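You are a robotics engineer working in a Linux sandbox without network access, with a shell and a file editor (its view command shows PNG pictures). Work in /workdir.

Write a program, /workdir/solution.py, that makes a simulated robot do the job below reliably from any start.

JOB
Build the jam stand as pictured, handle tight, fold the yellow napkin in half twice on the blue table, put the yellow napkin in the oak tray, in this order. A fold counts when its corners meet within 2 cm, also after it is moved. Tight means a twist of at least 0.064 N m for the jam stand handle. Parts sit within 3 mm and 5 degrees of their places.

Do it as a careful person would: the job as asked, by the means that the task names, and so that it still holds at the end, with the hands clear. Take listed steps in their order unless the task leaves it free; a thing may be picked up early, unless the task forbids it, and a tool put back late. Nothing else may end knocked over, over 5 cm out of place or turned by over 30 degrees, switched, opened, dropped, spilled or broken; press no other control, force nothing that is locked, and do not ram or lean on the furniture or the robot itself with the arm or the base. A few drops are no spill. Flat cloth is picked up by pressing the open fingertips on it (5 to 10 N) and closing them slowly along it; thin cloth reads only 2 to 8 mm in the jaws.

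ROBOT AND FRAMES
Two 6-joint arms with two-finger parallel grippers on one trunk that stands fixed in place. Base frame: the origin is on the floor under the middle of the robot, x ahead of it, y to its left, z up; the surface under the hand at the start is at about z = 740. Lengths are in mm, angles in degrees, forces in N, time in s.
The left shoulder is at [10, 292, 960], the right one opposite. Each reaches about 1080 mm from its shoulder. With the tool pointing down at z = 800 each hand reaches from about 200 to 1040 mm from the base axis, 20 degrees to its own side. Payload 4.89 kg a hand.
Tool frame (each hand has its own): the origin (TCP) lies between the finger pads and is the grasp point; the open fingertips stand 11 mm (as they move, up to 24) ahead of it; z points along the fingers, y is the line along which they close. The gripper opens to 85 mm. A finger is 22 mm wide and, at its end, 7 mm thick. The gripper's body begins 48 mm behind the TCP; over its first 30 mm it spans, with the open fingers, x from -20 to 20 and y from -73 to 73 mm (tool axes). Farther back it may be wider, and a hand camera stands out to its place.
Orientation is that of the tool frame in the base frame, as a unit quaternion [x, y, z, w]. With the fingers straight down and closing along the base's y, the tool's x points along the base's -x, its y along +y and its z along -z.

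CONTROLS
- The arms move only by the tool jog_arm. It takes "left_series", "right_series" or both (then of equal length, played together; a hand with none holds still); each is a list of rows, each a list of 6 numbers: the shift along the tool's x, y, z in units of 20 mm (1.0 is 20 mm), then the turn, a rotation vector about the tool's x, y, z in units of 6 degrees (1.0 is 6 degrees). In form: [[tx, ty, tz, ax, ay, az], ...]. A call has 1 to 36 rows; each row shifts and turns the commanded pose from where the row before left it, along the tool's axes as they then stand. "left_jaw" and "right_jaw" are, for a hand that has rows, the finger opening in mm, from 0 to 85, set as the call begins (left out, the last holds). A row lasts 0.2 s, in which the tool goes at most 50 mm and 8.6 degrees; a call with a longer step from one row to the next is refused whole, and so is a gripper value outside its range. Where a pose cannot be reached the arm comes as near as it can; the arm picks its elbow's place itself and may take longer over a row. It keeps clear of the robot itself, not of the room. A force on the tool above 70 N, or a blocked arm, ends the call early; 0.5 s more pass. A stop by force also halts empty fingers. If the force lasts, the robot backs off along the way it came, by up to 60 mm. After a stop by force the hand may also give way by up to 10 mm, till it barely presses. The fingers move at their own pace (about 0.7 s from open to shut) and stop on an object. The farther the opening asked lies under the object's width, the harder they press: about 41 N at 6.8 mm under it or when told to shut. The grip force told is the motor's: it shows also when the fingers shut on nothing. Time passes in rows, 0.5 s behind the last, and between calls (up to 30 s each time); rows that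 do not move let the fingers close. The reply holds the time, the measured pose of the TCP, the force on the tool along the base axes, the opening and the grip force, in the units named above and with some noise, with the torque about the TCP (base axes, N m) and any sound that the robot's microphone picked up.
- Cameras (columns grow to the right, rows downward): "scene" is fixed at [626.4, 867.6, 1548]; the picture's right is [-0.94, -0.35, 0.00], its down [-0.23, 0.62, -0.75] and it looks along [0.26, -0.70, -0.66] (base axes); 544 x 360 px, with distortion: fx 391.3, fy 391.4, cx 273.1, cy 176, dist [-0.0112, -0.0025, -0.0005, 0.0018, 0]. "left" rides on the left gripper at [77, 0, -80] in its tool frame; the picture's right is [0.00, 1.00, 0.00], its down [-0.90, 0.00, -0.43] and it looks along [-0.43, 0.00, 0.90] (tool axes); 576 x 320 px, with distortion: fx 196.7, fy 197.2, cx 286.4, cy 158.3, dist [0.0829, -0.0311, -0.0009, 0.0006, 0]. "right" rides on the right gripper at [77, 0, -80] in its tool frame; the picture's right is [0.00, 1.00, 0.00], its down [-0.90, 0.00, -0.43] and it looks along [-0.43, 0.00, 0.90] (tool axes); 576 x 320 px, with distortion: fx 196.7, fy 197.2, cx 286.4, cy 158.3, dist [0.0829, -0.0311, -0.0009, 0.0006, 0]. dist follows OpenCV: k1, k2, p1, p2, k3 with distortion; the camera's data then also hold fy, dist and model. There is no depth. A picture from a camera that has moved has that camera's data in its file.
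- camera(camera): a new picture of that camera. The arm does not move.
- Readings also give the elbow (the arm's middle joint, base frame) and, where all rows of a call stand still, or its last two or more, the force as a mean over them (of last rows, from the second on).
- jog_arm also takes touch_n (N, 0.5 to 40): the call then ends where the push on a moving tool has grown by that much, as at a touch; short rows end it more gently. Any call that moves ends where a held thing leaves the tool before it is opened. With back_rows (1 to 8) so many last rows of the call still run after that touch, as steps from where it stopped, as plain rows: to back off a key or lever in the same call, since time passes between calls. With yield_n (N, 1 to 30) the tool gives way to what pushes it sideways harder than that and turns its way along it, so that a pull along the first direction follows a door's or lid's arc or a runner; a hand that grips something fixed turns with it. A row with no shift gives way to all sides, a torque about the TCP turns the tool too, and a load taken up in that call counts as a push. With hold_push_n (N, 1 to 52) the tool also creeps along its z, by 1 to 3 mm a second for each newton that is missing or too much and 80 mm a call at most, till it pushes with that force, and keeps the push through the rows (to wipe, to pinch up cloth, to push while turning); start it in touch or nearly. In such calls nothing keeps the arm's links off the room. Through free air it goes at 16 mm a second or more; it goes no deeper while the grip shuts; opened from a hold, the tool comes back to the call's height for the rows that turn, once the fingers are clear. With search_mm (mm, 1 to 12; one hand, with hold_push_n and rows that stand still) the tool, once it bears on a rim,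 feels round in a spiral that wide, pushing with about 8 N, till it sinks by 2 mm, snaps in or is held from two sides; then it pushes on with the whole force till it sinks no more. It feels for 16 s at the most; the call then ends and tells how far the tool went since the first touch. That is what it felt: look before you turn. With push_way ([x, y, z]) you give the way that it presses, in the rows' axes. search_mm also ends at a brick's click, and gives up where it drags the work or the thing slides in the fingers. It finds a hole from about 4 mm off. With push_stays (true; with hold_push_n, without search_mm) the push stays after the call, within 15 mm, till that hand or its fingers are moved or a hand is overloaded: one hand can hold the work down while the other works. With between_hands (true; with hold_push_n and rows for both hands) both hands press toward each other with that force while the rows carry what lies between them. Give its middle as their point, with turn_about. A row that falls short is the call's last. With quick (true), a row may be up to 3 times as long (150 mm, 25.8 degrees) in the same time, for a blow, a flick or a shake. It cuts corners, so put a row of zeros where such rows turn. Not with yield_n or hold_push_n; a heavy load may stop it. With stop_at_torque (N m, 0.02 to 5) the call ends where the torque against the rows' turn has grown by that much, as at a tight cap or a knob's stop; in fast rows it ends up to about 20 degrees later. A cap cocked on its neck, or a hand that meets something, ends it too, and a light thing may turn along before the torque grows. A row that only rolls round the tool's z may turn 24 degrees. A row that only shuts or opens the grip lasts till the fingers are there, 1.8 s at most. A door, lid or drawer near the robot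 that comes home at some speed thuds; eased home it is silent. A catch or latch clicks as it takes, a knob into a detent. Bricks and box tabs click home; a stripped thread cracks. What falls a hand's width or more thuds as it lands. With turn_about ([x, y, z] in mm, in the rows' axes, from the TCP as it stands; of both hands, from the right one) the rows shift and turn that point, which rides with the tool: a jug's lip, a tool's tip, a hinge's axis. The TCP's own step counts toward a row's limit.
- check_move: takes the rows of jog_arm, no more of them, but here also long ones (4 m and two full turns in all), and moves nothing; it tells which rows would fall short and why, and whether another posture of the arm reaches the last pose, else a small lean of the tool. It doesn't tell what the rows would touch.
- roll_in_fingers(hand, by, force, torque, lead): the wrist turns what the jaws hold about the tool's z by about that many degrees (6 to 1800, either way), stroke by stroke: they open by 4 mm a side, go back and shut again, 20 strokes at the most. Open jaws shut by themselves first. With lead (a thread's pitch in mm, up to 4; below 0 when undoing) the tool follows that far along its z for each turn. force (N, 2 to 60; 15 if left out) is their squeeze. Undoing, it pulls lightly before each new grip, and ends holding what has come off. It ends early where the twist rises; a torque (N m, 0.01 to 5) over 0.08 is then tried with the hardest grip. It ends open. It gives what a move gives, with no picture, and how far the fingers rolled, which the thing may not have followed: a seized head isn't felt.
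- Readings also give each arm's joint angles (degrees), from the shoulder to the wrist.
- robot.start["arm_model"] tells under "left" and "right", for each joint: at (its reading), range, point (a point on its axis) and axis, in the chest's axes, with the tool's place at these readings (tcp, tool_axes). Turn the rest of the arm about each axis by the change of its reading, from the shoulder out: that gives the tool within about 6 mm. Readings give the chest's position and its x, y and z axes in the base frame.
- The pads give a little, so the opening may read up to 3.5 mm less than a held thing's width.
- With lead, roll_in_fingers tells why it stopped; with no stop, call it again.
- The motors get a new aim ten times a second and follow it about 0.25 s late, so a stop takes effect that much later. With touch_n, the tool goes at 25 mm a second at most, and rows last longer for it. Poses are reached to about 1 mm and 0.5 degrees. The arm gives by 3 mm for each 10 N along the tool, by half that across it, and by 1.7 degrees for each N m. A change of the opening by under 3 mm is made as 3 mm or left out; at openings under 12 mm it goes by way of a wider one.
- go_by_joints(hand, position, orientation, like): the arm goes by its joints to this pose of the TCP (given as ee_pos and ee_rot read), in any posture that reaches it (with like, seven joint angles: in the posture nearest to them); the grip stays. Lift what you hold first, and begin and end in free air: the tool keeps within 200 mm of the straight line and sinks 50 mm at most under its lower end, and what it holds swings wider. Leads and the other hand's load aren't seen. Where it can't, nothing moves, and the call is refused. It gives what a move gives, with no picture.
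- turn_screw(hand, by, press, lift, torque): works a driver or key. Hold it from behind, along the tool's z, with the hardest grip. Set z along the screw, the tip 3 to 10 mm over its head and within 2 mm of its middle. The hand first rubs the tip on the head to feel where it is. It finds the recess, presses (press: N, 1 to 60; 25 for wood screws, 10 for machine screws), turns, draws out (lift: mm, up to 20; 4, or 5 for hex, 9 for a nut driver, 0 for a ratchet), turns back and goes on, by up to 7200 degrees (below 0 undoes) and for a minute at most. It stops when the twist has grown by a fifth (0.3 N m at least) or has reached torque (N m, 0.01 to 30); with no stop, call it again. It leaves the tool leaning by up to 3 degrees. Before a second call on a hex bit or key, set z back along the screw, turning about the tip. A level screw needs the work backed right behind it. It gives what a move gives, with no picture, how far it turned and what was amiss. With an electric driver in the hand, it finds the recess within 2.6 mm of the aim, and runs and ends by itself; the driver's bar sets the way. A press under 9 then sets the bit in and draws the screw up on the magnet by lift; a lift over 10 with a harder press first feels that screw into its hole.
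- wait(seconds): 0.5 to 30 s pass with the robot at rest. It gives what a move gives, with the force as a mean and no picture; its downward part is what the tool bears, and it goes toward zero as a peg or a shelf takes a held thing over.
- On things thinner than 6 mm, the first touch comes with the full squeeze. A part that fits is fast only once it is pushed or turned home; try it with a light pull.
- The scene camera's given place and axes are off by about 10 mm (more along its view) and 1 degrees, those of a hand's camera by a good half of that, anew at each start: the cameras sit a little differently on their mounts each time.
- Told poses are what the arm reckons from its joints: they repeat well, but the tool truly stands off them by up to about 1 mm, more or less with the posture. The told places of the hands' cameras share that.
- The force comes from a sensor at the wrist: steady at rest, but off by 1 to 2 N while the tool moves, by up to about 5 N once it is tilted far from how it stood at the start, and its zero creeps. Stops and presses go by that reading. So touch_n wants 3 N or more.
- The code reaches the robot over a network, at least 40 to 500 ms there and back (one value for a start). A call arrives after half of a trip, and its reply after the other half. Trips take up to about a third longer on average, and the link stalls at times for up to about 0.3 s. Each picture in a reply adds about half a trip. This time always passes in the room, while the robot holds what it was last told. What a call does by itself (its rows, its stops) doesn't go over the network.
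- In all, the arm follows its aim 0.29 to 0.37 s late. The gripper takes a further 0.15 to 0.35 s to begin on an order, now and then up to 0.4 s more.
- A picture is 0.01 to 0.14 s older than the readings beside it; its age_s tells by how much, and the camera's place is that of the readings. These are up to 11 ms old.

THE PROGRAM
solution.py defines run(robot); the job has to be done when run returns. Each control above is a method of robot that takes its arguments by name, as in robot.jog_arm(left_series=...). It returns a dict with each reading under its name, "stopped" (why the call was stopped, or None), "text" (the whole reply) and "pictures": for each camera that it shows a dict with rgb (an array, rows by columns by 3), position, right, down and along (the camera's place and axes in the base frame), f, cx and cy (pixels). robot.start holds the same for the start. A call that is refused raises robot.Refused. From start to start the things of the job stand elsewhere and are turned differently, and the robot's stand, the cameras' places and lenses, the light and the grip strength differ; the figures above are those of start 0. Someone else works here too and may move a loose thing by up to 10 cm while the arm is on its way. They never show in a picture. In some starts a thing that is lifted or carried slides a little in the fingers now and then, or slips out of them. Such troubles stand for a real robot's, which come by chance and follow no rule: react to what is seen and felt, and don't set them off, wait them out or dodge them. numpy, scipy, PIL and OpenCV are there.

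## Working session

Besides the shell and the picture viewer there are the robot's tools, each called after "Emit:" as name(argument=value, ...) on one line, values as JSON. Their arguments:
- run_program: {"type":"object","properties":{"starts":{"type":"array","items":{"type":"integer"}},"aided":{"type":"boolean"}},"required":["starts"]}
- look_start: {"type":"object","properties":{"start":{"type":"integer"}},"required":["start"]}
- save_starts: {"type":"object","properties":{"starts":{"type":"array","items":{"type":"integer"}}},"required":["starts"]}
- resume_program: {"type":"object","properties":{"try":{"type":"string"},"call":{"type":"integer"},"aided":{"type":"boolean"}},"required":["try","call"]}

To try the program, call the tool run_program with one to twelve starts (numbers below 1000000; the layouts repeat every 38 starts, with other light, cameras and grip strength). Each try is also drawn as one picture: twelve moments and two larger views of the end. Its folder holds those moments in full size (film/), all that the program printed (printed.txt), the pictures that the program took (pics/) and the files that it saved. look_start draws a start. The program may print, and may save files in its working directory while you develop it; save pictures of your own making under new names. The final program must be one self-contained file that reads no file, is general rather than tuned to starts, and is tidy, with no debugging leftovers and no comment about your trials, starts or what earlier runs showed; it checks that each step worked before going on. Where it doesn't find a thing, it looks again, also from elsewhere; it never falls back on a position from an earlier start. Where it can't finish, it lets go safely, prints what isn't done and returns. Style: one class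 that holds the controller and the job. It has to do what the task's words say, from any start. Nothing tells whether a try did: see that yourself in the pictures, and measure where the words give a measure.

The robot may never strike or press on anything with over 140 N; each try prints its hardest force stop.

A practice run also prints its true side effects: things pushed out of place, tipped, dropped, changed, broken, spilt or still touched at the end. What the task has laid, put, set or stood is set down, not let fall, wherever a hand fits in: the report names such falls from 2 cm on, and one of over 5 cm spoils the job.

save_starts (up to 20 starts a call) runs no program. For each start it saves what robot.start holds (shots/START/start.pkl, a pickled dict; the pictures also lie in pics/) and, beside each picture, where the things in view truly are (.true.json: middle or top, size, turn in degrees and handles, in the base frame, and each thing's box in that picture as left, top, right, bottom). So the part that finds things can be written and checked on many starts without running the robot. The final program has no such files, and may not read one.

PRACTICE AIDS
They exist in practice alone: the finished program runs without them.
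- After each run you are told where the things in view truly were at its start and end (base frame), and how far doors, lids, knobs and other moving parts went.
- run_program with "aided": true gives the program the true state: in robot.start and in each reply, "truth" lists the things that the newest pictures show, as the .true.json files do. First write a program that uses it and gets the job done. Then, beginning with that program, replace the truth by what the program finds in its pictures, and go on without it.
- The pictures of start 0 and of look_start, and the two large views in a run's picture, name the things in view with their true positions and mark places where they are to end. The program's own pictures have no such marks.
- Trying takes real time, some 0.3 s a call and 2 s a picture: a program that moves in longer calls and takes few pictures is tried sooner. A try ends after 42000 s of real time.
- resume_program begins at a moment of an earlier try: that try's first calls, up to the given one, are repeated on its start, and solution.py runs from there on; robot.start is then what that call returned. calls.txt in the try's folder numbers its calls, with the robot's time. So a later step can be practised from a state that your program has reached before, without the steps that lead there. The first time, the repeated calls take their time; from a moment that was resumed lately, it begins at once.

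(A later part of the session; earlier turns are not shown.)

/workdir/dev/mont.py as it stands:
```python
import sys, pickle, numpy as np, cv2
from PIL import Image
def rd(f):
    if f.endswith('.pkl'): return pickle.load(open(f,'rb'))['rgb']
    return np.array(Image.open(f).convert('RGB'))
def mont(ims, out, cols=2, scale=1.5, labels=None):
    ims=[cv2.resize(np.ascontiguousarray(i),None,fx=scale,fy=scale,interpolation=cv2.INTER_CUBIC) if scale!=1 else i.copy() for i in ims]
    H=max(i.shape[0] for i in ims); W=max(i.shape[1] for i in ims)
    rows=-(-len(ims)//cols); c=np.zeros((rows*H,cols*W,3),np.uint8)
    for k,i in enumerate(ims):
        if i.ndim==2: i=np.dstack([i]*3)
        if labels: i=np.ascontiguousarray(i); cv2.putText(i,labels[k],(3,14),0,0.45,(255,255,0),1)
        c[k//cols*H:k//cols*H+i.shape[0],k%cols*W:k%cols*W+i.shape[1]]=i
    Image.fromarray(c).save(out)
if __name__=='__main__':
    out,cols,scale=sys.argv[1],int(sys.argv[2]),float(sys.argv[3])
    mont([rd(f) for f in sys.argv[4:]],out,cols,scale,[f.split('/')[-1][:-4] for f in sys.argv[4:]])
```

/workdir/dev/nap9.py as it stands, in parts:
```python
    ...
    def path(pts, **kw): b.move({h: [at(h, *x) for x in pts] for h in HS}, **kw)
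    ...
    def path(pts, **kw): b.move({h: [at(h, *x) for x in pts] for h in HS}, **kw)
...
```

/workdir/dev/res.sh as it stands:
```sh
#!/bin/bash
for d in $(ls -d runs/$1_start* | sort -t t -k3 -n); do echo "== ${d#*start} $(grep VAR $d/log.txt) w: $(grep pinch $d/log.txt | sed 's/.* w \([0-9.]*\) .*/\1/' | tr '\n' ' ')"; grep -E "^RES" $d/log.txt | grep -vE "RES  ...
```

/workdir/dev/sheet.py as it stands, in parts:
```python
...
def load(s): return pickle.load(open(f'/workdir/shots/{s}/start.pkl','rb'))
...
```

Emit:
run_program(starts=[0,1,3,4,6,7,8,9,11,12,13,16], aided=true)

```text
start 0: the program ran to its end; ended at 93 s after 39 calls; force stops 0; side effects: none; picture: runs/015_start0/film.png
truly, at the start (base frame, mm): jam stand base middle [686.0, -294.0, 755.0], turned -94.0 degrees; marmalade pot middle [827.0, -198.0, 770.0], turned -97.0 degrees; jam pot lid middle [920.0, -272.0, 754.0], turned -82.0 degrees; raspberry jam pot middle [796.0, -308.0, 770.0], turned -99.0 degrees; jam pot lid middle [918.0, -349.0, 754.0], turned -91.0 degrees; jam spoon middle [822.0, -463.0, 804.0], turned -94.0 degrees; jam spoon middle [874.0, -467.0, 804.0], turned -94.0 degrees; jam stand handle middle [1033.0, -222.0, 751.0], turned -166.0 degrees; yellow napkin middle [835.0, 25.0, 741.0], its own corners [[637.0, 177.0, 741.0], [679.0, -172.0, 741.0], [1034.0, -129.0, 741.0], [991.0, 221.0, 741.0]], 99% lying open; blue table top [960.0, 20.0, 740.0], turned -90.0 degrees; napkin tray top [903.0, 428.0, 745.0], turned -87.0 degrees; spoon block middle [848.0, -465.0, 751.0], turned -94.0 degrees
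truly, at the end (base frame, mm): jam stand base middle [686.0, -294.0, 755.0], turned -94.0 degrees; marmalade pot middle [827.0, -198.0, 770.0], turned -97.0 degrees; jam pot lid middle [920.0, -272.0, 754.0], turned -82.0 degrees; raspberry jam pot middle [796.0, -308.0, 770.0], turned -99.0 degrees; jam pot lid middle [918.0, -349.0, 754.0], turned -91.0 degrees; jam spoon middle [822.0, -463.0, 804.0], turned -94.0 degrees; jam spoon middle [874.0, -467.0, 804.0], turned -94.0 degrees; jam stand handle middle [1033.0, -222.0, 751.0], turned -166.0 degrees; yellow napkin middle [924.0, 443.0, 752.0], its own corners [[993.0, 534.0, 750.0], [996.0, 510.0, 746.0], [994.0, 545.0, 746.0], [989.0, 531.0, 746.0]], 24% lying open; blue table top [960.0, 20.0, 740.0], turned -90.0 degrees; napkin tray top [904.0, 434.0, 745.0], turned -87.0 degrees; oak tray middle [904.0, 434.0, 757.0], turned -87.0 degrees; leaflet middle [1162.0, 207.0, 873.0], turned -92.0 degrees; toast rack middle [1210.0, 520.0, 800.0], turned -78.0 degrees; spoon block middle [848.0, -465.0, 751.0], turned -94.0 degrees

start 1: the program ran to its end; ended at 92 s after 39 calls; force stops 0; side effects: none; picture: runs/015_start1/film.png
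truly, at the start (base frame, mm): jam stand base middle [704.0, -285.0, 755.0], turned -93.0 degrees; marmalade pot middle [822.0, -205.0, 770.0], turned -96.0 degrees; jam pot lid middle [928.0, -221.0, 754.0], turned -99.0 degrees; raspberry jam pot middle [800.0, -281.0, 770.0], turned -88.0 degrees; jam pot lid middle [888.0, -361.0, 754.0], turned -81.0 degrees; jam spoon middle [851.0, -464.0, 804.0], turned -98.0 degrees; jam spoon middle [903.0, -471.0, 804.0], turned -98.0 degrees; jam stand handle middle [1040.0, -272.0, 751.0], turned -144.0 degrees; yellow napkin middle [835.0, 25.0, 741.0], its own corners [[637.0, 177.0, 741.0], [679.0, -172.0, 741.0], [1034.0, -129.0, 741.0], [991.0, 221.0, 741.0]], 99% lying open; blue table top [960.0, 20.0, 740.0], turned -90.0 degrees; napkin tray top [812.0, 425.0, 745.0], turned -91.0 degrees
truly, at the end (base frame, mm): jam stand base middle [704.0, -285.0, 755.0], turned -93.0 degrees; marmalade pot middle [822.0, -205.0, 770.0], turned -96.0 degrees; jam pot lid middle [928.0, -221.0, 754.0], turned -99.0 degrees; raspberry jam pot middle [800.0, -281.0, 770.0], turned -88.0 degrees; jam pot lid middle [888.0, -361.0, 754.0], turned -81.0 degrees; jam spoon middle [851.0, -464.0, 804.0], turned -98.0 degrees; jam spoon middle [903.0, -471.0, 804.0], turned -98.0 degrees; jam stand handle middle [1040.0, -272.0, 751.0], turned -144.0 degrees; yellow napkin middle [839.0, 364.0, 763.0], its own corners [[831.0, 301.0, 776.0], [896.0, 526.0, 746.0], [900.0, 530.0, 748.0], [749.0, 292.0, 740.0]], 28% lying open; blue table top [960.0, 20.0, 740.0], turned -90.0 degrees; napkin tray top [812.0, 425.0, 745.0], turned -91.0 degrees; oak tray middle [812.0, 425.0, 757.0], turned -91.0 degrees

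start 3: the program ran to its end; ended at 86 s after 39 calls; force stops 0; side effects: none; picture: runs/015_start3/film.png
truly, at the start (base frame, mm): jam stand base middle [684.0, -273.0, 755.0], turned -89.0 degrees; marmalade pot middle [793.0, -251.0, 770.0], turned -86.0 degrees; jam pot lid middle [913.0, -189.0, 754.0], turned -73.0 degrees; raspberry jam pot middle [804.0, -328.0, 770.0], turned -84.0 degrees; jam pot lid middle [835.0, -411.0, 754.0], turned -102.0 degrees; jam spoon middle [703.0, -433.0, 804.0], turned -91.0 degrees; jam spoon middle [755.0, -433.0, 804.0], turned -91.0 degrees; jam stand handle middle [1019.0, -276.0, 751.0], turned 164.0 degrees; yellow napkin middle [835.0, 25.0, 741.0], its own corners [[637.0, 177.0, 741.0], [679.0, -172.0, 741.0], [1034.0, -129.0, 741.0], [991.0, 221.0, 741.0]], 99% lying open; blue table top [960.0, 20.0, 740.0], turned -90.0 degrees; napkin tray top [939.0, 374.0, 745.0], turned -91.0 degrees; spoon block middle [729.0, -433.0, 751.0], turned -91.0 degrees; oak tray middle [939.0, 374.0, 757.0], turned -91.0 degrees
truly, at the end (base frame, mm): jam stand base middle [684.0, -273.0, 755.0], turned -89.0 degrees; marmalade pot middle [793.0, -251.0, 770.0], turned -86.0 degrees; jam pot lid middle [913.0, -189.0, 754.0], turned -73.0 degrees; raspberry jam pot middle [804.0, -328.0, 770.0], turned -84.0 degrees; jam pot lid middle [835.0, -411.0, 754.0], turned -102.0 degrees; jam spoon middle [703.0, -433.0, 804.0], turned -91.0 degrees; jam spoon middle [755.0, -433.0, 804.0], turned -91.0 degrees; jam stand handle middle [1019.0, -276.0, 751.0], turned 164.0 degrees; yellow napkin middle [967.0, 383.0, 751.0], its own corners [[1039.0, 476.0, 746.0], [1048.0, 477.0, 752.0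], [1047.0, 476.0, 755.0], [1020.0, 470.0, 746.0]], 23% lying open; blue table top [960.0, 20.0, 740.0], turned -90.0 degrees; napkin tray top [963.0, 397.0, 745.0], turned -90.0 degrees; oak tray middle [963.0, 397.0, 757.0], turned -90.0 degrees; spoon block middle [729.0, -433.0, 751.0], turned -91.0 degrees; toast rack middle [1210.0, 520.0, 800.0], turned -78.0 degrees; leaflet middle [1202.0, 169.0, 873.0], turned -91.0 degrees

start 4: the program ran to its end; ended at 94 s after 39 calls; force stops 0; side effects: none; picture: runs/015_start4/film.png
truly, at the start (base frame, mm): jam stand base middle [682.0, -297.0, 755.0], turned -92.0 degrees; marmalade pot middle [806.0, -239.0, 770.0], turned -96.0 degrees; jam pot lid middle [882.0, -289.0, 754.0], turned -87.0 degrees; raspberry jam pot middle [808.0, -329.0, 770.0], turned -89.0 degrees; jam pot lid middle [963.0, -352.0, 754.0], turned -106.0 degrees; jam spoon middle [852.0, -455.0, 804.0], turned -90.0 degrees; jam spoon middle [904.0, -455.0, 804.0], turned -90.0 degrees; jam stand handle middle [955.0, -234.0, 751.0], turned -169.0 degrees; yellow napkin middle [835.0, 25.0, 741.0], its own corners [[637.0, 177.0, 741.0], [679.0, -172.0, 741.0], [1034.0, -129.0, 741.0], [991.0, 221.0, 741.0]], 99% lying open; blue table top [960.0, 20.0, 740.0], turned -90.0 degrees; napkin tray top [763.0, 411.0, 745.0], turned -86.0 degrees; spoon block middle [878.0, -455.0, 751.0], turned -90.0 degrees; oak tray middle [763.0, 411.0, 757.0], turned -86.0 degrees
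truly, at the end (base frame, mm): jam stand base middle [682.0, -297.0, 755.0], turned -92.0 degrees; marmalade pot middle [806.0, -239.0, 770.0], turned -96.0 degrees; jam pot lid middle [882.0, -289.0, 754.0], turned -87.0 degrees; raspberry jam pot middle [808.0, -329.0, 770.0], turned -89.0 degrees; jam pot lid middle [963.0, -352.0, 754.0], turned -106.0 degrees; jam spoon middle [852.0, -455.0, 804.0], turned -90.0 degrees; jam spoon middle [904.0, -455.0, 804.0], turned -90.0 degrees; jam stand handle middle [955.0, -234.0, 751.0], turned -169.0 degrees; yellow napkin middle [784.0, 391.0, 760.0], its own corners [[857.0, 486.0, 746.0], [852.0, 513.0, 746.0], [838.0, 522.0, 746.0], [721.0, 252.0, 750.0]], 27% lying open; blue table top [960.0, 20.0, 740.0], turned -90.0 degrees; napkin tray top [763.0, 411.0, 745.0], turned -86.0 degrees; oak tray middle [763.0, 411.0, 757.0], turned -86.0 degrees

start 6: the program ran to its end; ended at 99 s after 40 calls; force stops 0; side effects: none; picture: runs/015_start6/film.png
truly, at the start (base frame, mm): jam stand base middle [672.0, -300.0, 755.0], turned -87.0 degrees; marmalade pot middle [865.0, -198.0, 770.0], turned -96.0 degrees; jam pot lid middle [889.0, -283.0, 754.0], turned -86.0 degrees; raspberry jam pot middle [804.0, -333.0, 770.0], turned -88.0 degrees; jam pot lid middle [920.0, -392.0, 754.0], turned -95.0 degrees; jam spoon middle [791.0, -435.0, 804.0], turned -95.0 degrees; jam spoon middle [843.0, -440.0, 804.0], turned -95.0 degrees; jam stand handle middle [978.0, -275.0, 751.0], turned -163.0 degrees; yellow napkin middle [835.0, 25.0, 741.0], its own corners [[637.0, 177.0, 741.0], [679.0, -172.0, 741.0], [1034.0, -129.0, 741.0], [991.0, 221.0, 741.0]], 99% lying open; blue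 table top [960.0, 20.0, 740.0], turned -90.0 degrees; napkin tray top [904.0, 417.0, 745.0], turned -74.0 degrees; spoon block middle [817.0, -438.0, 751.0], turned -95.0 degrees
truly, at the end (base frame, mm): jam stand base middle [672.0, -300.0, 755.0], turned -87.0 degrees; marmalade pot middle [865.0, -198.0, 770.0], turned -96.0 degrees; jam pot lid middle [889.0, -283.0, 754.0], turned -86.0 degrees; raspberry jam pot middle [804.0, -333.0, 770.0], turned -88.0 degrees; jam pot lid middle [920.0, -392.0, 754.0], turned -95.0 degrees; jam spoon middle [791.0, -435.0, 804.0], turned -95.0 degrees; jam spoon middle [843.0, -440.0, 804.0], turned -95.0 degrees; jam stand handle middle [978.0, -275.0, 751.0], turned -163.0 degrees; yellow napkin middle [914.0, 412.0, 756.0], its own corners [[968.0, 533.0, 746.0], [961.0, 537.0, 747.0], [948.0, 541.0, 746.0], [918.0, 379.0, 746.0]], 24% lying open; blue table top [960.0, 20.0, 740.0], turned -90.0 degrees; napkin tray top [912.0, 431.0, 745.0], turned -74.0 degrees; oak tray middle [912.0, 431.0, 757.0], turned -74.0 degrees; toast rack middle [1210.0, 520.0, 800.0], turned -78.0 degrees; spoon block middle [817.0, -438.0, 751.0], turned -95.0 degrees

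start 7: the program ran to its end; ended at 84 s after 38 calls; force stops 0; side effects: none; picture: runs/015_start7/film.png
truly, at the start (base frame, mm): jam stand base middle [695.0, -276.0, 755.0], turned -92.0 degrees; marmalade pot middle [866.0, -183.0, 770.0], turned -91.0 degrees; jam pot lid middle [887.0, -259.0, 754.0], turned -92.0 degrees; raspberry jam pot middle [802.0, -283.0, 770.0], turned -86.0 degrees; jam pot lid middle [903.0, -359.0, 754.0], turned -64.0 degrees; jam spoon middle [720.0, -414.0, 804.0], turned -99.0 degrees; jam spoon middle [771.0, -422.0, 804.0], turned -99.0 degrees; jam stand handle middle [1006.0, -234.0, 751.0], turned 177.0 degrees; yellow napkin middle [835.0, 25.0, 741.0], its own corners [[637.0, 177.0, 741.0], [679.0, -172.0, 741.0], [1034.0, -129.0, 741.0], [991.0, 221.0, 741.0]], 99% lying open; blue table top [960.0, 20.0, 740.0], turned -90.0 degrees; napkin tray top [881.0, 395.0, 745.0], turned -89.0 degrees; spoon block middle [745.0, -418.0, 751.0], turned -99.0 degrees
truly, at the end (base frame, mm): jam stand base middle [695.0, -276.0, 755.0], turned -92.0 degrees; marmalade pot middle [866.0, -183.0, 770.0], turned -91.0 degrees; jam pot lid middle [887.0, -259.0, 754.0], turned -92.0 degrees; raspberry jam pot middle [802.0, -283.0, 770.0], turned -86.0 degrees; jam pot lid middle [903.0, -359.0, 754.0], turned -64.0 degrees; jam spoon middle [720.0, -414.0, 804.0], turned -99.0 degrees; jam spoon middle [771.0, -422.0, 804.0], turned -99.0 degrees; jam stand handle middle [1006.0, -234.0, 751.0], turned 177.0 degrees; yellow napkin middle [924.0, 412.0, 761.0], its own corners [[904.0, 309.0, 771.0], [962.0, 271.0, 741.0], [936.0, 377.0, 746.0], [973.0, 427.0, 746.0]], 23% lying open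; blue table top [960.0, 20.0, 740.0], turned -90.0 degrees; napkin tray top [897.0, 451.0, 745.0], turned -93.0 degrees; oak tray middle [897.0, 451.0, 757.0], turned -93.0 degrees; spoon block middle [745.0, -418.0, 751.0], turned -99.0 degrees; leaflet middle [1193.0, 205.0, 873.0], turned -93.0 degrees; toast rack middle [1210.0, 520.0, 800.0], turned -78.0 degrees

start 8: the program ran to its end; ended at 92 s after 39 calls; force stops 0; side effects: none; picture: runs/015_start8/film.png
truly, at the start (base frame, mm): jam stand base middle [673.0, -339.0, 755.0], turned -94.0 degrees; marmalade pot middle [803.0, -200.0, 770.0], turned -80.0 degrees; jam pot lid middle [854.0, -296.0, 754.0], turned -84.0 degrees; raspberry jam pot middle [774.0, -337.0, 770.0], turned -84.0 degrees; jam pot lid middle [942.0, -409.0, 754.0], turned -97.0 degrees; jam spoon middle [779.0, -446.0, 804.0], turned -89.0 degrees; jam spoon middle [831.0, -445.0, 804.0], turned -89.0 degrees; jam stand handle middle [963.0, -209.0, 751.0], turned 178.0 degrees; yellow napkin middle [835.0, 25.0, 741.0], its own corners [[637.0, 177.0, 741.0], [679.0, -172.0, 741.0], [1034.0, -129.0, 741.0], [991.0, 221.0, 741.0]], 99% lying open; blue table top [960.0, 20.0, 740.0], turned -90.0 degrees; napkin tray top [955.0, 385.0, 745.0], turned -91.0 degrees; spoon block middle [805.0, -446.0, 751.0], turned -89.0 degrees
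truly, at the end (base frame, mm): jam stand base middle [673.0, -339.0, 755.0], turned -94.0 degrees; marmalade pot middle [803.0, -200.0, 770.0], turned -80.0 degrees; jam pot lid middle [854.0, -296.0, 754.0], turned -84.0 degrees; raspberry jam pot middle [774.0, -337.0, 770.0], turned -84.0 degrees; jam pot lid middle [942.0, -409.0, 754.0], turned -97.0 degrees; jam spoon middle [779.0, -446.0, 804.0], turned -89.0 degrees; jam spoon middle [831.0, -445.0, 804.0], turned -89.0 degrees; jam stand handle middle [963.0, -209.0, 751.0], turned 178.0 degrees; yellow napkin middle [989.0, 403.0, 751.0], its own corners [[1047.0, 504.0, 746.0], [1049.0, 505.0, 753.0], [1052.0, 489.0, 776.0], [1034.0, 497.0, 746.0]], 23% lying open; blue table top [960.0, 20.0, 740.0], turned -90.0 degrees; napkin tray top [959.0, 397.0, 745.0], turned -91.0 degrees; oak tray middle [959.0, 397.0, 757.0], turned -91.0 degrees; toast rack middle [1210.0, 520.0, 800.0], turned -78.0 degrees; leaflet middle [1204.0, 140.0, 873.0], turned -90.0 degrees; spoon block middle [805.0, -446.0, 751.0], turned -89.0 degrees

start 9: the program ran to its end; ended at 92 s after 39 calls; force stops 1, the hardest at 70 N; side effects: none; picture: runs/015_start9/film.png
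truly, at the start (base frame, mm): jam stand base middle [688.0, -317.0, 755.0], turned -90.0 degrees; marmalade pot middle [800.0, -236.0, 770.0], turned -76.0 degrees; jam pot lid middle [909.0, -254.0, 754.0], turned -107.0 degrees; raspberry jam pot middle [785.0, -315.0, 770.0], turned -88.0 degrees; jam pot lid middle [960.0, -398.0, 754.0], turned -76.0 degrees; jam spoon middle [840.0, -456.0, 804.0], turned -66.0 degrees; jam spoon middle [887.0, -434.0, 804.0], turned -66.0 degrees; jam stand handle middle [999.0, -230.0, 751.0], turned 164.0 degrees; yellow napkin middle [835.0, 25.0, 741.0], its own corners [[637.0, 177.0, 741.0], [679.0, -172.0, 741.0], [1034.0, -129.0, 741.0], [991.0, 221.0, 741.0]], 99% lying open; blue table top [960.0, 20.0, 740.0], turned -90.0 degrees; napkin tray top [879.0, 431.0, 745.0], turned -68.0 degrees; oak tray middle [879.0, 431.0, 757.0], turned -68.0 degrees
truly, at the end (base frame, mm): jam stand base middle [688.0, -317.0, 755.0], turned -90.0 degrees; marmalade pot middle [800.0, -236.0, 770.0], turned -76.0 degrees; jam pot lid middle [909.0, -254.0, 754.0], turned -107.0 degrees; raspberry jam pot middle [785.0, -315.0, 770.0], turned -88.0 degrees; jam pot lid middle [960.0, -398.0, 754.0], turned -76.0 degrees; jam spoon middle [840.0, -456.0, 804.0], turned -66.0 degrees; jam spoon middle [887.0, -434.0, 804.0], turned -66.0 degrees; jam stand handle middle [999.0, -230.0, 751.0], turned 164.0 degrees; yellow napkin middle [881.0, 448.0, 749.0], its own corners [[958.0, 544.0, 746.0], [924.0, 554.0, 750.0], [913.0, 559.0, 748.0], [916.0, 543.0, 746.0]], 27% lying open; blue table top [960.0, 20.0, 740.0], turned -90.0 degrees; napkin tray top [879.0, 431.0, 745.0], turned -68.0 degrees; oak tray middle [879.0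, 431.0, 757.0], turned -68.0 degrees; toast rack middle [1210.0, 520.0, 800.0], turned -78.0 degrees; spoon block middle [863.0, -445.0, 751.0], turned -66.0 degrees

start 11: the program ran to its end; ended at 89 s after 39 calls; force stops 0; side effects: none; picture: runs/015_start11/film.png
truly, at the start (base frame, mm): jam stand base middle [690.0, -272.0, 755.0], turned -93.0 degrees; marmalade pot middle [802.0, -249.0, 770.0], turned -91.0 degrees; jam pot lid middle [879.0, -261.0, 754.0], turned -98.0 degrees; raspberry jam pot middle [794.0, -324.0, 770.0], turned -94.0 degrees; jam pot lid middle [919.0, -349.0, 754.0], turned -99.0 degrees; jam spoon middle [717.0, -423.0, 804.0], turned -80.0 degrees; jam spoon middle [768.0, -414.0, 804.0], turned -80.0 degrees; jam stand handle middle [952.0, -220.0, 751.0], turned -175.0 degrees; yellow napkin middle [835.0, 25.0, 741.0], its own corners [[637.0, 177.0, 741.0], [679.0, -172.0, 741.0], [1034.0, -129.0, 741.0], [991.0, 221.0, 741.0]], 99% lying open; blue table top [960.0, 20.0, 740.0], turned -90.0 degrees; napkin tray top [847.0, 379.0, 745.0], turned -83.0 degrees; spoon block middle [743.0, -419.0, 751.0], turned -80.0 degrees; oak tray middle [847.0, 379.0, 757.0], turned -83.0 degrees
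truly, at the end (base frame, mm): jam stand base middle [690.0, -272.0, 755.0], turned -93.0 degrees; marmalade pot middle [802.0, -249.0, 770.0], turned -91.0 degrees; jam pot lid middle [879.0, -261.0, 754.0], turned -98.0 degrees; raspberry jam pot middle [794.0, -324.0, 770.0], turned -94.0 degrees; jam pot lid middle [919.0, -349.0, 754.0], turned -99.0 degrees; jam spoon middle [717.0, -423.0, 804.0], turned -80.0 degrees; jam spoon middle [768.0, -414.0, 804.0], turned -80.0 degrees; jam stand handle middle [952.0, -220.0, 751.0], turned -175.0 degrees; yellow napkin middle [865.0, 385.0, 751.0], its own corners [[929.0, 486.0, 747.0], [927.0, 480.0, 763.0], [930.0, 481.0, 766.0], [913.0, 479.0, 745.0]], 23% lying open; blue table top [960.0, 20.0, 740.0], turned -90.0 degrees; napkin tray top [847.0, 379.0, 745.0], turned -83.0 degrees; oak tray middle [847.0, 379.0, 757.0], turned -83.0 degrees; spoon block middle [743.0, -419.0, 751.0], turned -80.0 degrees; toast rack middle [1210.0, 520.0, 800.0], turned -78.0 degrees; leaflet middle [1206.0, 164.0, 873.0], turned -90.0 degrees

start 12: the program ran to its end; ended at 101 s after 39 calls; force stops 0; side effects: none; picture: runs/015_start12/film.png
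truly, at the start (base frame, mm): jam stand base middle [687.0, -274.0, 755.0], turned -83.0 degrees; marmalade pot middle [873.0, -192.0, 770.0], turned -100.0 degrees; jam pot lid middle [903.0, -271.0, 754.0], turned -91.0 degrees; raspberry jam pot middle [807.0, -308.0, 770.0], turned -94.0 degrees; jam pot lid middle [969.0, -360.0, 754.0], turned -81.0 degrees; jam spoon middle [740.0, -436.0, 804.0], turned -104.0 degrees; jam spoon middle [790.0, -449.0, 804.0], turned -104.0 degrees; jam stand handle middle [1005.0, -213.0, 751.0], turned -174.0 degrees; yellow napkin middle [835.0, 25.0, 741.0], its own corners [[637.0, 177.0, 741.0], [679.0, -172.0, 741.0], [1034.0, -129.0, 741.0], [991.0, 221.0, 741.0]], 99% lying open; blue table top [960.0, 20.0, 740.0], turned -90.0 degrees; napkin tray top [804.0, 416.0, 745.0], turned -78.0 degrees; spoon block middle [765.0, -443.0, 751.0], turned -104.0 degrees
truly, at the end (base frame, mm): jam stand base middle [687.0, -274.0, 755.0], turned -83.0 degrees; marmalade pot middle [873.0, -192.0, 770.0], turned -100.0 degrees; jam pot lid middle [903.0, -271.0, 754.0], turned -91.0 degrees; raspberry jam pot middle [807.0, -308.0, 770.0], turned -94.0 degrees; jam pot lid middle [969.0, -360.0, 754.0], turned -81.0 degrees; jam spoon middle [740.0, -436.0, 804.0], turned -104.0 degrees; jam spoon middle [790.0, -449.0, 804.0], turned -104.0 degrees; jam stand handle middle [1005.0, -213.0, 751.0], turned -174.0 degrees; yellow napkin middle [814.0, 417.0, 758.0], its own corners [[887.0, 530.0, 746.0], [859.0, 548.0, 746.0], [857.0, 550.0, 746.0], [759.0, 261.0, 778.0]], 28% lying open; blue table top [960.0, 20.0, 740.0], turned -90.0 degrees; napkin tray top [804.0, 416.0, 745.0], turned -78.0 degrees; oak tray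 middle [804.0, 416.0, 757.0], turned -78.0 degrees; spoon block middle [765.0, -443.0, 751.0], turned -104.0 degrees

start 13: the program ran to its end; ended at 92 s after 39 calls; force stops 0; side effects: none; picture: runs/015_start13/film.png
truly, at the start (base frame, mm): jam stand base middle [686.0, -325.0, 755.0], turned -95.0 degrees; marmalade pot middle [821.0, -199.0, 770.0], turned -99.0 degrees; jam pot lid middle [911.0, -228.0, 754.0], turned -121.0 degrees; raspberry jam pot middle [796.0, -297.0, 770.0], turned -98.0 degrees; jam pot lid middle [928.0, -340.0, 754.0], turned -80.0 degrees; jam spoon middle [806.0, -471.0, 804.0], turned -80.0 degrees; jam spoon middle [857.0, -462.0, 804.0], turned -80.0 degrees; jam stand handle middle [1024.0, -253.0, 751.0], turned 174.0 degrees; yellow napkin middle [835.0, 25.0, 741.0], its own corners [[637.0, 177.0, 741.0], [679.0, -172.0, 741.0], [1034.0, -129.0, 741.0], [991.0, 221.0, 741.0]], 99% lying open; blue table top [960.0, 20.0, 740.0], turned -90.0 degrees; napkin tray top [826.0, 414.0, 745.0], turned -84.0 degrees; spoon block middle [832.0, -467.0, 751.0], turned -80.0 degrees
truly, at the end (base frame, mm): jam stand base middle [686.0, -325.0, 755.0], turned -95.0 degrees; marmalade pot middle [821.0, -199.0, 770.0], turned -99.0 degrees; jam pot lid middle [911.0, -228.0, 754.0], turned -121.0 degrees; raspberry jam pot middle [796.0, -297.0, 770.0], turned -98.0 degrees; jam pot lid middle [928.0, -340.0, 754.0], turned -80.0 degrees; jam spoon middle [806.0, -471.0, 804.0], turned -80.0 degrees; jam spoon middle [857.0, -462.0, 804.0], turned -80.0 degrees; jam stand handle middle [1024.0, -253.0, 751.0], turned 174.0 degrees; yellow napkin middle [834.0, 423.0, 752.0], its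 own corners [[906.0, 520.0, 750.0], [903.0, 518.0, 764.0], [906.0, 516.0, 767.0], [891.0, 513.0, 745.0]], 22% lying open; blue table top [960.0, 20.0, 740.0], turned -90.0 degrees; napkin tray top [826.0, 414.0, 745.0], turned -84.0 degrees; oak tray middle [826.0, 414.0, 757.0], turned -84.0 degrees; spoon block middle [832.0, -467.0, 751.0], turned -80.0 degrees; toast rack middle [1210.0, 520.0, 800.0], turned -78.0 degrees

start 16: the program ran to its end; ended at 79 s after 36 calls; force stops 0; side effects: none; picture: runs/015_start16/film.png
truly, at the start (base frame, mm): jam stand base middle [683.0, -274.0, 755.0], turned -93.0 degrees; marmalade pot middle [786.0, -234.0, 770.0], turned -109.0 degrees; jam pot lid middle [916.0, -218.0, 754.0], turned -70.0 degrees; raspberry jam pot middle [796.0, -322.0, 770.0], turned -83.0 degrees; jam pot lid middle [918.0, -398.0, 754.0], turned -77.0 degrees; jam spoon middle [718.0, -450.0, 804.0], turned -75.0 degrees; jam spoon middle [769.0, -437.0, 804.0], turned -75.0 degrees; jam stand handle middle [1022.0, -272.0, 751.0], turned -165.0 degrees; yellow napkin middle [835.0, 25.0, 741.0], its own corners [[637.0, 177.0, 741.0], [679.0, -172.0, 741.0], [1034.0, -129.0, 741.0], [991.0, 221.0, 741.0]], 99% lying open; blue table top [960.0, 20.0, 740.0], turned -90.0 degrees; napkin tray top [818.0, 412.0, 745.0], turned -97.0 degrees; spoon block middle [743.0, -443.0, 751.0], turned -75.0 degrees; oak tray middle [818.0, 412.0, 757.0], turned -97.0 degrees
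truly, at the end (base frame, mm): jam stand base middle [683.0, -274.0, 755.0], turned -93.0 degrees; marmalade pot middle [786.0, -234.0, 770.0], turned -109.0 degrees; jam pot lid middle [916.0, -218.0, 754.0], turned -70.0 degrees; raspberry jam pot middle [796.0, -322.0, 770.0], turned -83.0 degrees; jam pot lid middle [918.0, -398.0, 754.0], turned -77.0 degrees; jam spoon middle [718.0, -450.0, 804.0], turned -75.0 degrees; jam spoon middle [769.0, -437.0, 804.0], turned -75.0 degrees; jam stand handle middle [1022.0, -272.0, 751.0], turned -165.0 degrees; yellow napkin middle [832.0, 418.0, 758.0], its own corners [[873.0, 358.0, 746.0], [939.0, 405.0, 746.0], [922.0, 433.0, 746.0], [754.0, 295.0, 780.0]], 25% lying open; blue table top [960.0, 20.0, 740.0], turned -90.0 degrees; napkin tray top [818.0, 412.0, 745.0], turned -97.0 degrees; oak tray middle [818.0, 412.0, 757.0], turned -97.0 degrees; spoon block middle [743.0, -443.0, 751.0], turned -75.0 degrees; leaflet middle [1163.0, 189.0, 873.0], turned -99.0 degrees
```

```bash
cd /workdir; bash dev/res.sh 015 'fold1|press|hang|laid2|laid3'; python3 - <<'EOF'
import sys,glob; sys.path.insert(0,'dev'); from mont import *
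S=[0,1,3,4,6,7,8,9,11,12,13,16]
mont([rd(glob.glob(f'runs/015_start{s}/p*_{n}.pkl')[0]) for n in ('fold2','tray') for s in S],'view/a.png',4,.75,[f'{s} {n}' for n in ('fold2','tray') for s in S])
EOF
```

```text
== 0 VAR ((55, 20, -16), (35, 56, 40, 8, 0, 4)) w: 2.4 1.5 4.5 3.6 6.0 
hang2 38 C[884 137 768] A[3 24 1] B[-25 20 -5] D[12 25 4] top 952
fold2 37 C[817 141 745] A[-7 2 -4] B[-6 -29 -5] D[-12 8 -4] top 767
shut 25 C[812 110 763] A[-4 -3 -12] B[-5 -12 -21] D[-9 -7 -22] top 771
up 25 C[812 107 794] A[-6 1 -10] B[-6 -10 -20] D[-12 -5 -21] top 804
tray 35 C[994 545 746] A[-1 -11 4] B[2 -35 0] D[-5 -14 0] top 777
== 1 VAR ((55, 20, -16), (35, 56, 40, 20, 0, 4)) w: 2.0 2.0 4.0 3.6 4.0 
hang2 32 C[879 160 780] A[-15 21 -1] B[-1 11 -2] D[-15 28 5] top 947
fold2 20 C[804 162 741] A[1 -20 0] B[1 -1 0] D[-11 -17 0] top 779
shut 25 C[801 119 741] A[-3 -6 0] B[0 -2 2] D[-21 12 0] top 773
up 40 C[797 120 773] A[-4 -3 -5] B[1 -1 1] D[-7 21 -31] top 795
tray 282 C[900 530 748] A[-69 -229 28] B[-4 -4 -2] D[-151 -238 -8] top 794
== 3 VAR ((55, 25, -18), (35, 56, 40, 8, 2, 4)) w: 1.9 1.9 3.6 2.9 2.9 
hang2 25 C[880 145 767] A[3 7 0] B[-4 7 -3] D[14 11 14] top 955
fold2 31 C[818 142 742] A[-2 4 -1] B[2 -4 -1] D[-21 17 -1] top 757
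shut 46 C[818 107 771] A[-11 9 -30] B[0 5 -2] D[-32 11 -31] top 773
up 48 C[816 107 805] A[-10 6 -30] B[0 5 -2] D[-30 6 -37] top 807
tray 29 C[1047 476 755] A[-8 0 -9] B[1 1 -3] D[-27 -6 -9] top 782
== 4 VAR ((60, 25, -16), (35, 56, 40, 20, 2, 4)) w: 2.4 2.4 6.8 3.6 4.1 
hang2 20 C[875 159 778] A[-13 9 -12] B[-5 8 -5] D[-1 7 2] top 950
fold2 18 C[804 161 743] A[5 -16 -2] B[5 -8 -1] D[-10 -6 -2] top 762
shut 24 C[800 120 747] A[0 13 -2] B[8 3 -1] D[-14 10 -7] top 774
up 46 C[796 118 779] A[5 9 -6] B[7 0 -3] D[-6 26 -38] top 803
tray 294 C[838 522 746] A[19 -36 0] B[14 -9 0] D[-117 -270 4] top 804
== 6 VAR ((50, 20, -18), (35, 70, 52, 12, 1, 5)) w: 2.0 2.5 4.5 8.1 8.1 
hang2 8 C[875 131 770] A[2 6 -5] B[-4 4 -3] D[1 7 -3] top 950
fold2 5 C[816 134 743] A[1 -2 -1] B[2 -5 0] D[-3 -4 -2] top 772
shut 15 C[810 92 757] A[2 -2 -8] B[0 1 -6] D[-1 -3 -15] top 773
up 15 C[808 88 790] A[2 0 -10] B[0 2 -8] D[2 0 -15] top 805
tray 165 C[948 541 746] A[20 -8 0] B[13 -4 1] D[-30 -162 0] top 801
== 7 VAR ((55, 30, -16, 30), (35, 44, 30, 12, 1, 3)) w: 2.3 2.0 2.3 46.0 2.7 
hang2 329 C[855 211 788] A[-29 51 -47] B[-323 54 -32] D[-76 -23 -12] top 937
fold2 340 C[789 236 741] A[15 -54 0] B[26 -339 10] D[13 -75 13] top 802
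shut 310 C[791 199 741] A[16 -44 0] B[18 -309 14] D[13 -70 7] top 780
up 305 C[794 191 741] A[13 -35 0] B[17 -304 9] D[11 -65 10] top 798
tray 156 C[936 377 746] A[-32 -68 25] B[26 -106 -5] D[37 50 0] top 793
L  err [  -2.9    0.9 -134.5] 0.3 t 40.7 [783.6, 25.6, 818.8](right hand): the held thing left the tool; the comma 
R  err [  -2.4   -1.5 -133.3] 0.2 t 40.7 [643.2, 22.8, 822.3](right hand): the held thing left the tool; the comma 
== 8 VAR ((55, 20, -16, 30), (55, 56, 40, 12, 1, 4)) w: 2.0 2.0 4.4 2.8 7.2 
hang2 21 C[882 144 766] A[2 4 -3] B[-2 3 -3] D[10 12 11] top 951
fold2 26 C[817 142 742] A[1 1 -1] B[2 -2 -1] D[-20 11 -1] top 759
shut 37 C[807 93 765] A[-1 23 5] B[1 21 6] D[-17 25 -21] top 771
up 40 C[799 84 798] A[1 36 2] B[9 23 2] D[-11 29 -25] top 805
tray 36 C[1052 489 776] A[-5 15 -30] B[-3 16 -23] D[-18 8 -30] top 779
== 9 VAR ((55, 40, -16), (55, 56, 40, 12, 4, 4)) w: 1.9 1.9 80.2 78.7 7.2 
hang2 55 C[875 179 777] A[-40 13 -36] B[-9 6 -5] D[-11 7 0] top 943
fold2 57 C[810 177 742] A[36 -44 -1] B[8 -11 -1] D[-1 -10 -1] top 762
shut 43 C[809 132 743] A[37 -10 -2] B[6 2 1] D[-5 -1 -3] top 764
up 43 C[804 132 776] A[37 -3 -10] B[6 2 1] D[-5 -1 -3] top 797
tray 47 C[913 559 748] A[45 -15 -2] B[11 -5 2] D[3 -16 -2] top 769
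L pinch err [  2.6  -0.6 -22.4] 1.3 t 40.5 [791.0, 24.0, 729.2](right hand): the force on the tool passed its limit  ['stops so far: 1, the hardest at 70 N']
R pinch err [ 16.5   2.4 -21.8] 0.3 t 40.5 [673.1, 27.1, 734.8](right hand): the force on the tool passed its limit  ['stops so far: 1, the hardest at 70 N']
== 11 VAR ((45, 30, -16), (25, 56, 40, 12, 1, 4)) w: 2.0 2.3 2.3 3.5 4.9 
hang2 35 C[880 133 770] A[22 5 -4] B[-1 8 -3] D[27 21 9] top 951
fold2 35 C[817 134 743] A[4 22 -2] B[3 -3 -1] D[-15 27 -2] top 765
shut 26 C[814 104 761] A[3 13 -12] B[-2 1 -3] D[-17 3 -20] top 769
up 26 C[811 105 790] A[2 13 -12] B[-2 2 -2] D[-17 2 -20] top 798
tray 27 C[930 481 766] A[-1 5 -19] B[-3 -1 -3] D[-17 -2 -21] top 772
== 12 VAR ((65, 30, -18), (85, 56, 40, 12, 1, 4)) w: 1.9 1.9 3.2 4.5 3.8 
hang2 26 C[882 165 777] A[-12 13 -19] B[0 6 -1] D[-9 22 -2] top 950
fold2 21 C[803 166 742] A[15 -15 -1] B[0 -1 -1] D[-6 -11 -1] top 764
shut 31 C[783 159 751] A[28 -10 -10] B[3 0 -3] D[10 -7 -10] top 764
up 47 C[778 162 784] A[27 -10 -20] B[1 0 -6] D[18 -7 -43] top 796
tray 307 C[857 550 746] A[30 -20 0] B[2 -2 0] D[-98 -289 32] top 794
== 13 VAR ((55, 12, -16), (35, 56, 40, 30, 1, 4)) w: 2.4 2.4 3.2 3.2 7.2 
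hang2 25 C[876 141 766] A[5 8 -3] B[1 5 -2] D[16 13 14] top 952
fold2 27 C[817 144 742] A[1 2 -1] B[1 -1 0] D[-21 14 -1] top 758
shut 36 C[808 99 770] A[0 28 -18] B[-6 14 1] D[-13 15 -30] top 771
up 35 C[803 97 800] A[-2 25 -23] B[-8 11 -1] D[-12 10 -31] top 800
tray 27 C[906 516 767] A[0 4 -17] B[-3 2 -3] D[-15 -3 -22] top 771
== 16 VAR ((55, 20, -20), (35, 56, 40, 12, 1, 1)) w: 2.0 2.0 3.1 2.7 6.8 
hang2 165 C[884 155 781] A[-120 84 -40] B[-159 -14 -40] D[-7 15 -2] top 952
fold2 158 C[805 154 742] A[-32 -125 -1] B[64 -145 -1] D[-4 -4 -1] top 775
shut 96 C[825 85 746] A[-50 -68 -6] B[43 -69 -5] D[-9 12 -5] top 779
up 98 C[825 63 741] A[-52 -44 0] B[37 -29 1] D[-9 44 0] top 799
tray 220 C[922 433 746] A[-49 -75 0] B[17 -28 0] D[-168 -138 34] top 802
```

View /workdir/view/a.png

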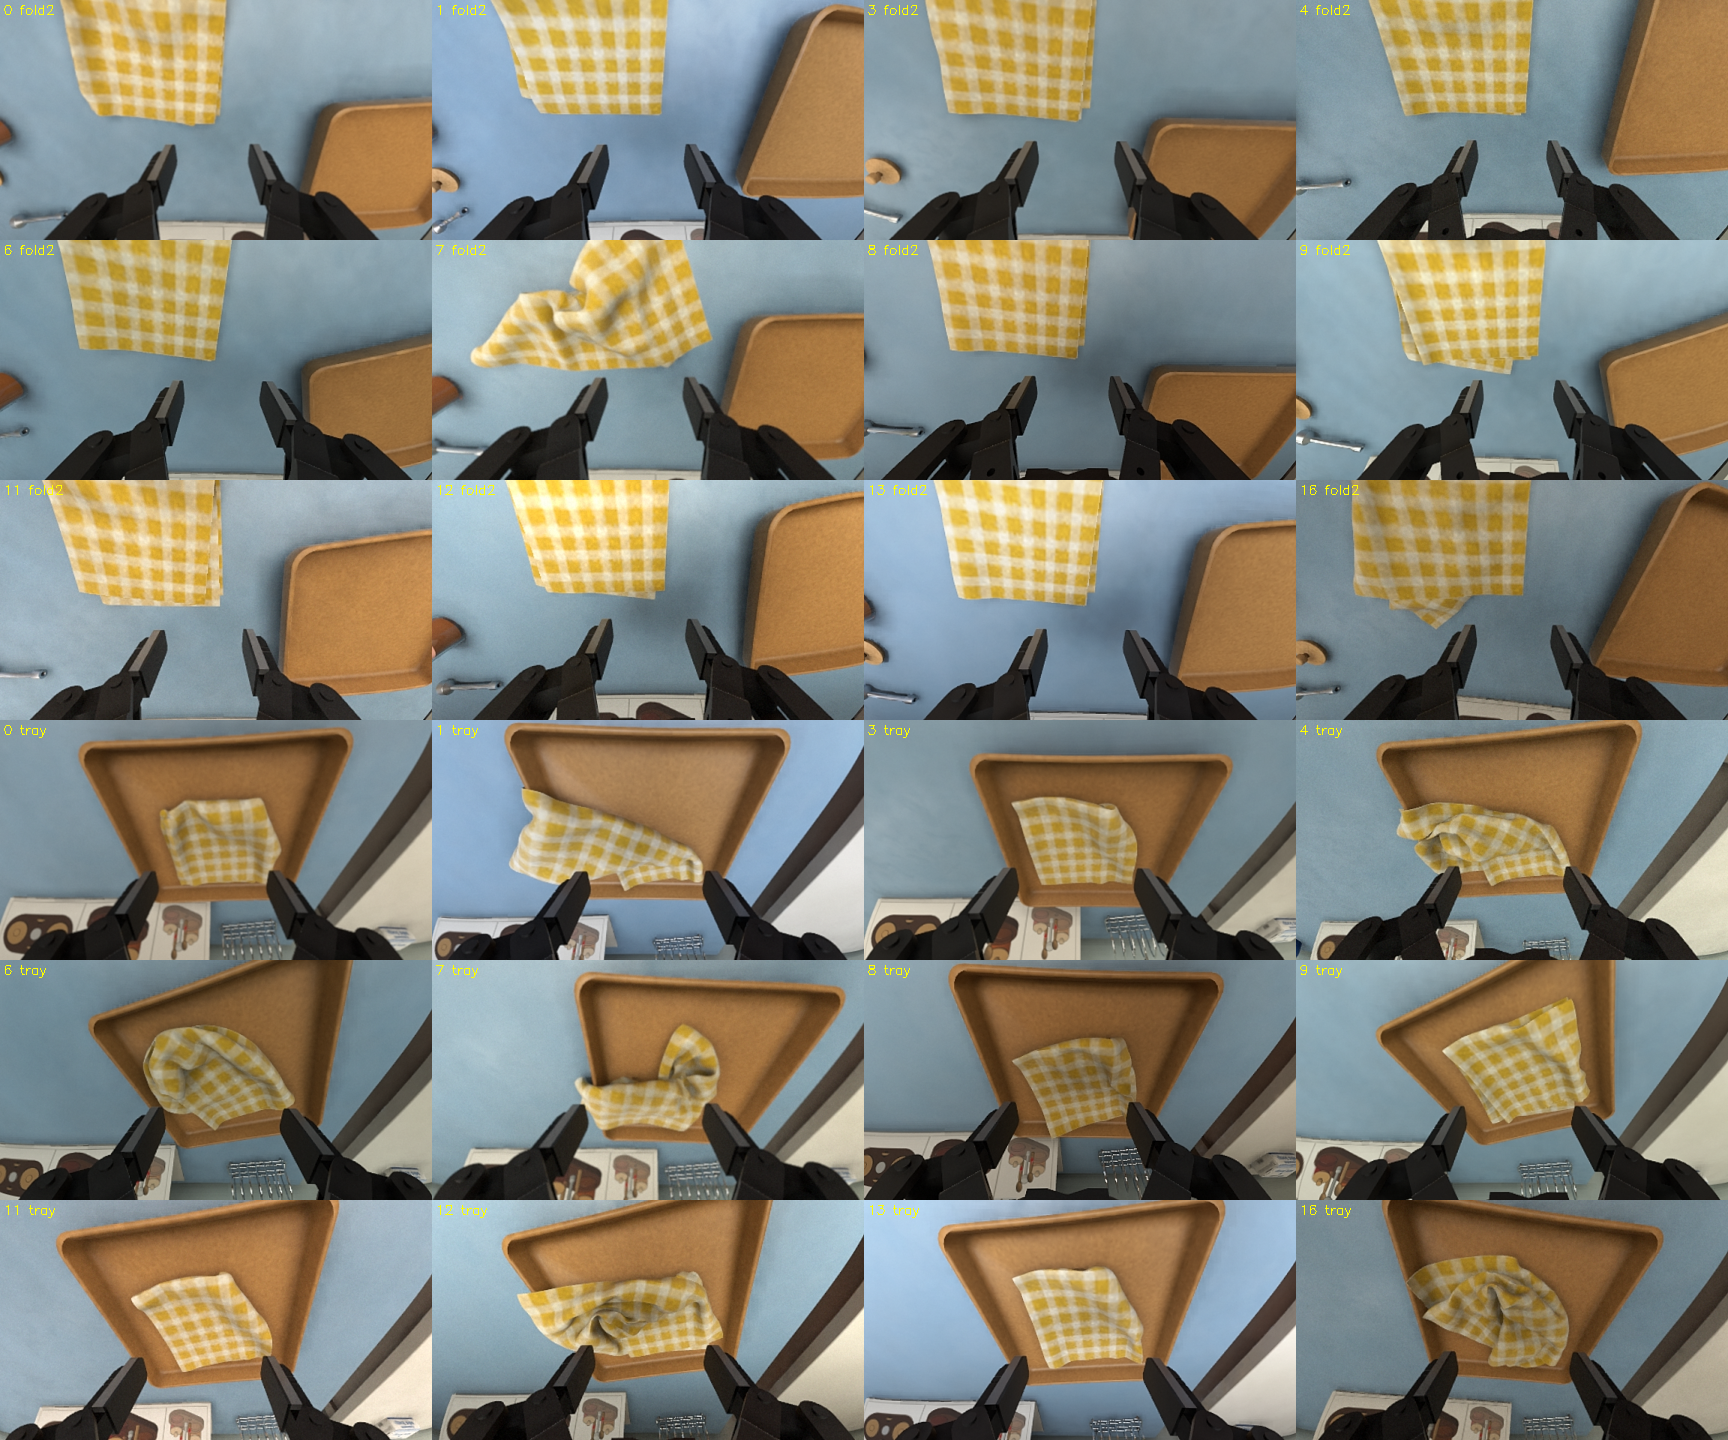

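```bash
cd /workdir && python3 - <<'EOF'
import pickle,glob
for s in (0,3,6,7,8):
    print(s,[(f.split('_')[-1][:-4],[t['top'][:2] for t in pickle.load(open(f,'rb'))['truth'] if t['name']=='napkin tray']) for f in sorted(glob.glob(f'runs/015_start{s}/p*.pkl'))][4:])
EOF
tail -12 runs/015_start3/log.txt | cut -c1-150; python3 dev/mont.py view/a.png 3 1.0 runs/015_start{3,8,0}/p*laid3.pkl
```

```text
0 [('fold2', [[903.0, 428.0]]), ('shut', [[903.0, 428.0]]), ('up', [[903.0, 428.0]]), ('laid3', [[904.0, 434.0]]), ('tray', [[904.0, 434.0]])]
3 [('fold2', [[939.0, 374.0]]), ('shut', [[939.0, 374.0]]), ('up', [[939.0, 374.0]]), ('laid3', [[963.0, 397.0]]), ('tray', [[963.0, 397.0]])]
6 [('fold2', [[904.0, 417.0]]), ('shut', [[904.0, 417.0]]), ('up', [[904.0, 417.0]]), ('laid3', [[912.0, 431.0]]), ('tray', [[912.0, 431.0]])]
7 [('fold2', [[881.0, 395.0]]), ('shut', [[881.0, 395.0]]), ('up', [[881.0, 395.0]]), ('laid3', [[897.0, 451.0]]), ('tray', [[897.0, 451.0]])]
8 [('fold2', [[955.0, 385.0]]), ('shut', [[955.0, 385.0]]), ('up', [[955.0, 385.0]]), ('laid3', [[959.0, 397.0]]), ('tray', [[959.0, 397.0]])]
RES shut    46  C[818 107 771] A[-11   9 -30] B[ 0  5 -2] D[-32  11 -31] top 773
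L  err [-1.   0.2 -1.7] 0.3 t 71.6 [776.7, 106.5, 799.8] F [0.0, 0.0, -1.1] T [-0.04, 0.0, -0.02] w 2.9 40.0  
NAP [[806.0, 113.0, 775.0], [816.0, 112.0, 803.0], [816.0, 107.0, 805.0], [786.0, 113.0, 768.0]] 807.0 0.22
RES up      48  C[816 107 805] A[-10   6 -30] B[ 0  5 -2] D[-30   6 -37] top 807
L  err [-1.1 -0.2 -1.1] 0.2 t 78.4 [1004.5, 442.5, 778.4] F [-1.5, -0.5, 0.0] T [-0.01, -0.2, 0.01] w 2.9 40.1  
NAP [[1040.0, 449.0, 762.0], [1042.0, 448.0, 792.0], [1042.0, 442.0, 794.0], [1023.0, 450.0, 751.0]] 794.0 0.21
RES laid3   48  C[1042  442  794] A[ -2   7 -32] B[ 0  6 -2] D[-19   8 -43] top 794
L  err [-0.9  0.2 -0.9] 0.2 t 80.0 [1005.0, 450.9, 778.1] F [-0.19, -0.34, -0.29] T [0.04, -0.02, 0.04] w 19.9 0.0  
L  err [-1.6  0.  -1.6] 0.3 t 82.9 [897.4, 374.0, 873.4] F [-0.2, 0.3, -0.6] T [-0.03, -0.03, 0.02] w 19.9 0.0  
L  err [-1.2 -0.3 -1.3] 0.3 t 85.3 [897.8, 373.7, 873.7] F [-0.22, 0.18, -0.43] T [-0.04, -0.06, 0.01] w 85.2 0.1  
NAP [[1039.0, 476.0, 746.0], [1048.0, 477.0, 752.0], [1047.0, 476.0, 755.0], [1020.0, 470.0, 746.0]] 782.0 0.23
RES tray    29  C[1047  476  755] A[-8  0 -9] B[ 1  1 -3] D[-27  -6  -9] top 782
```

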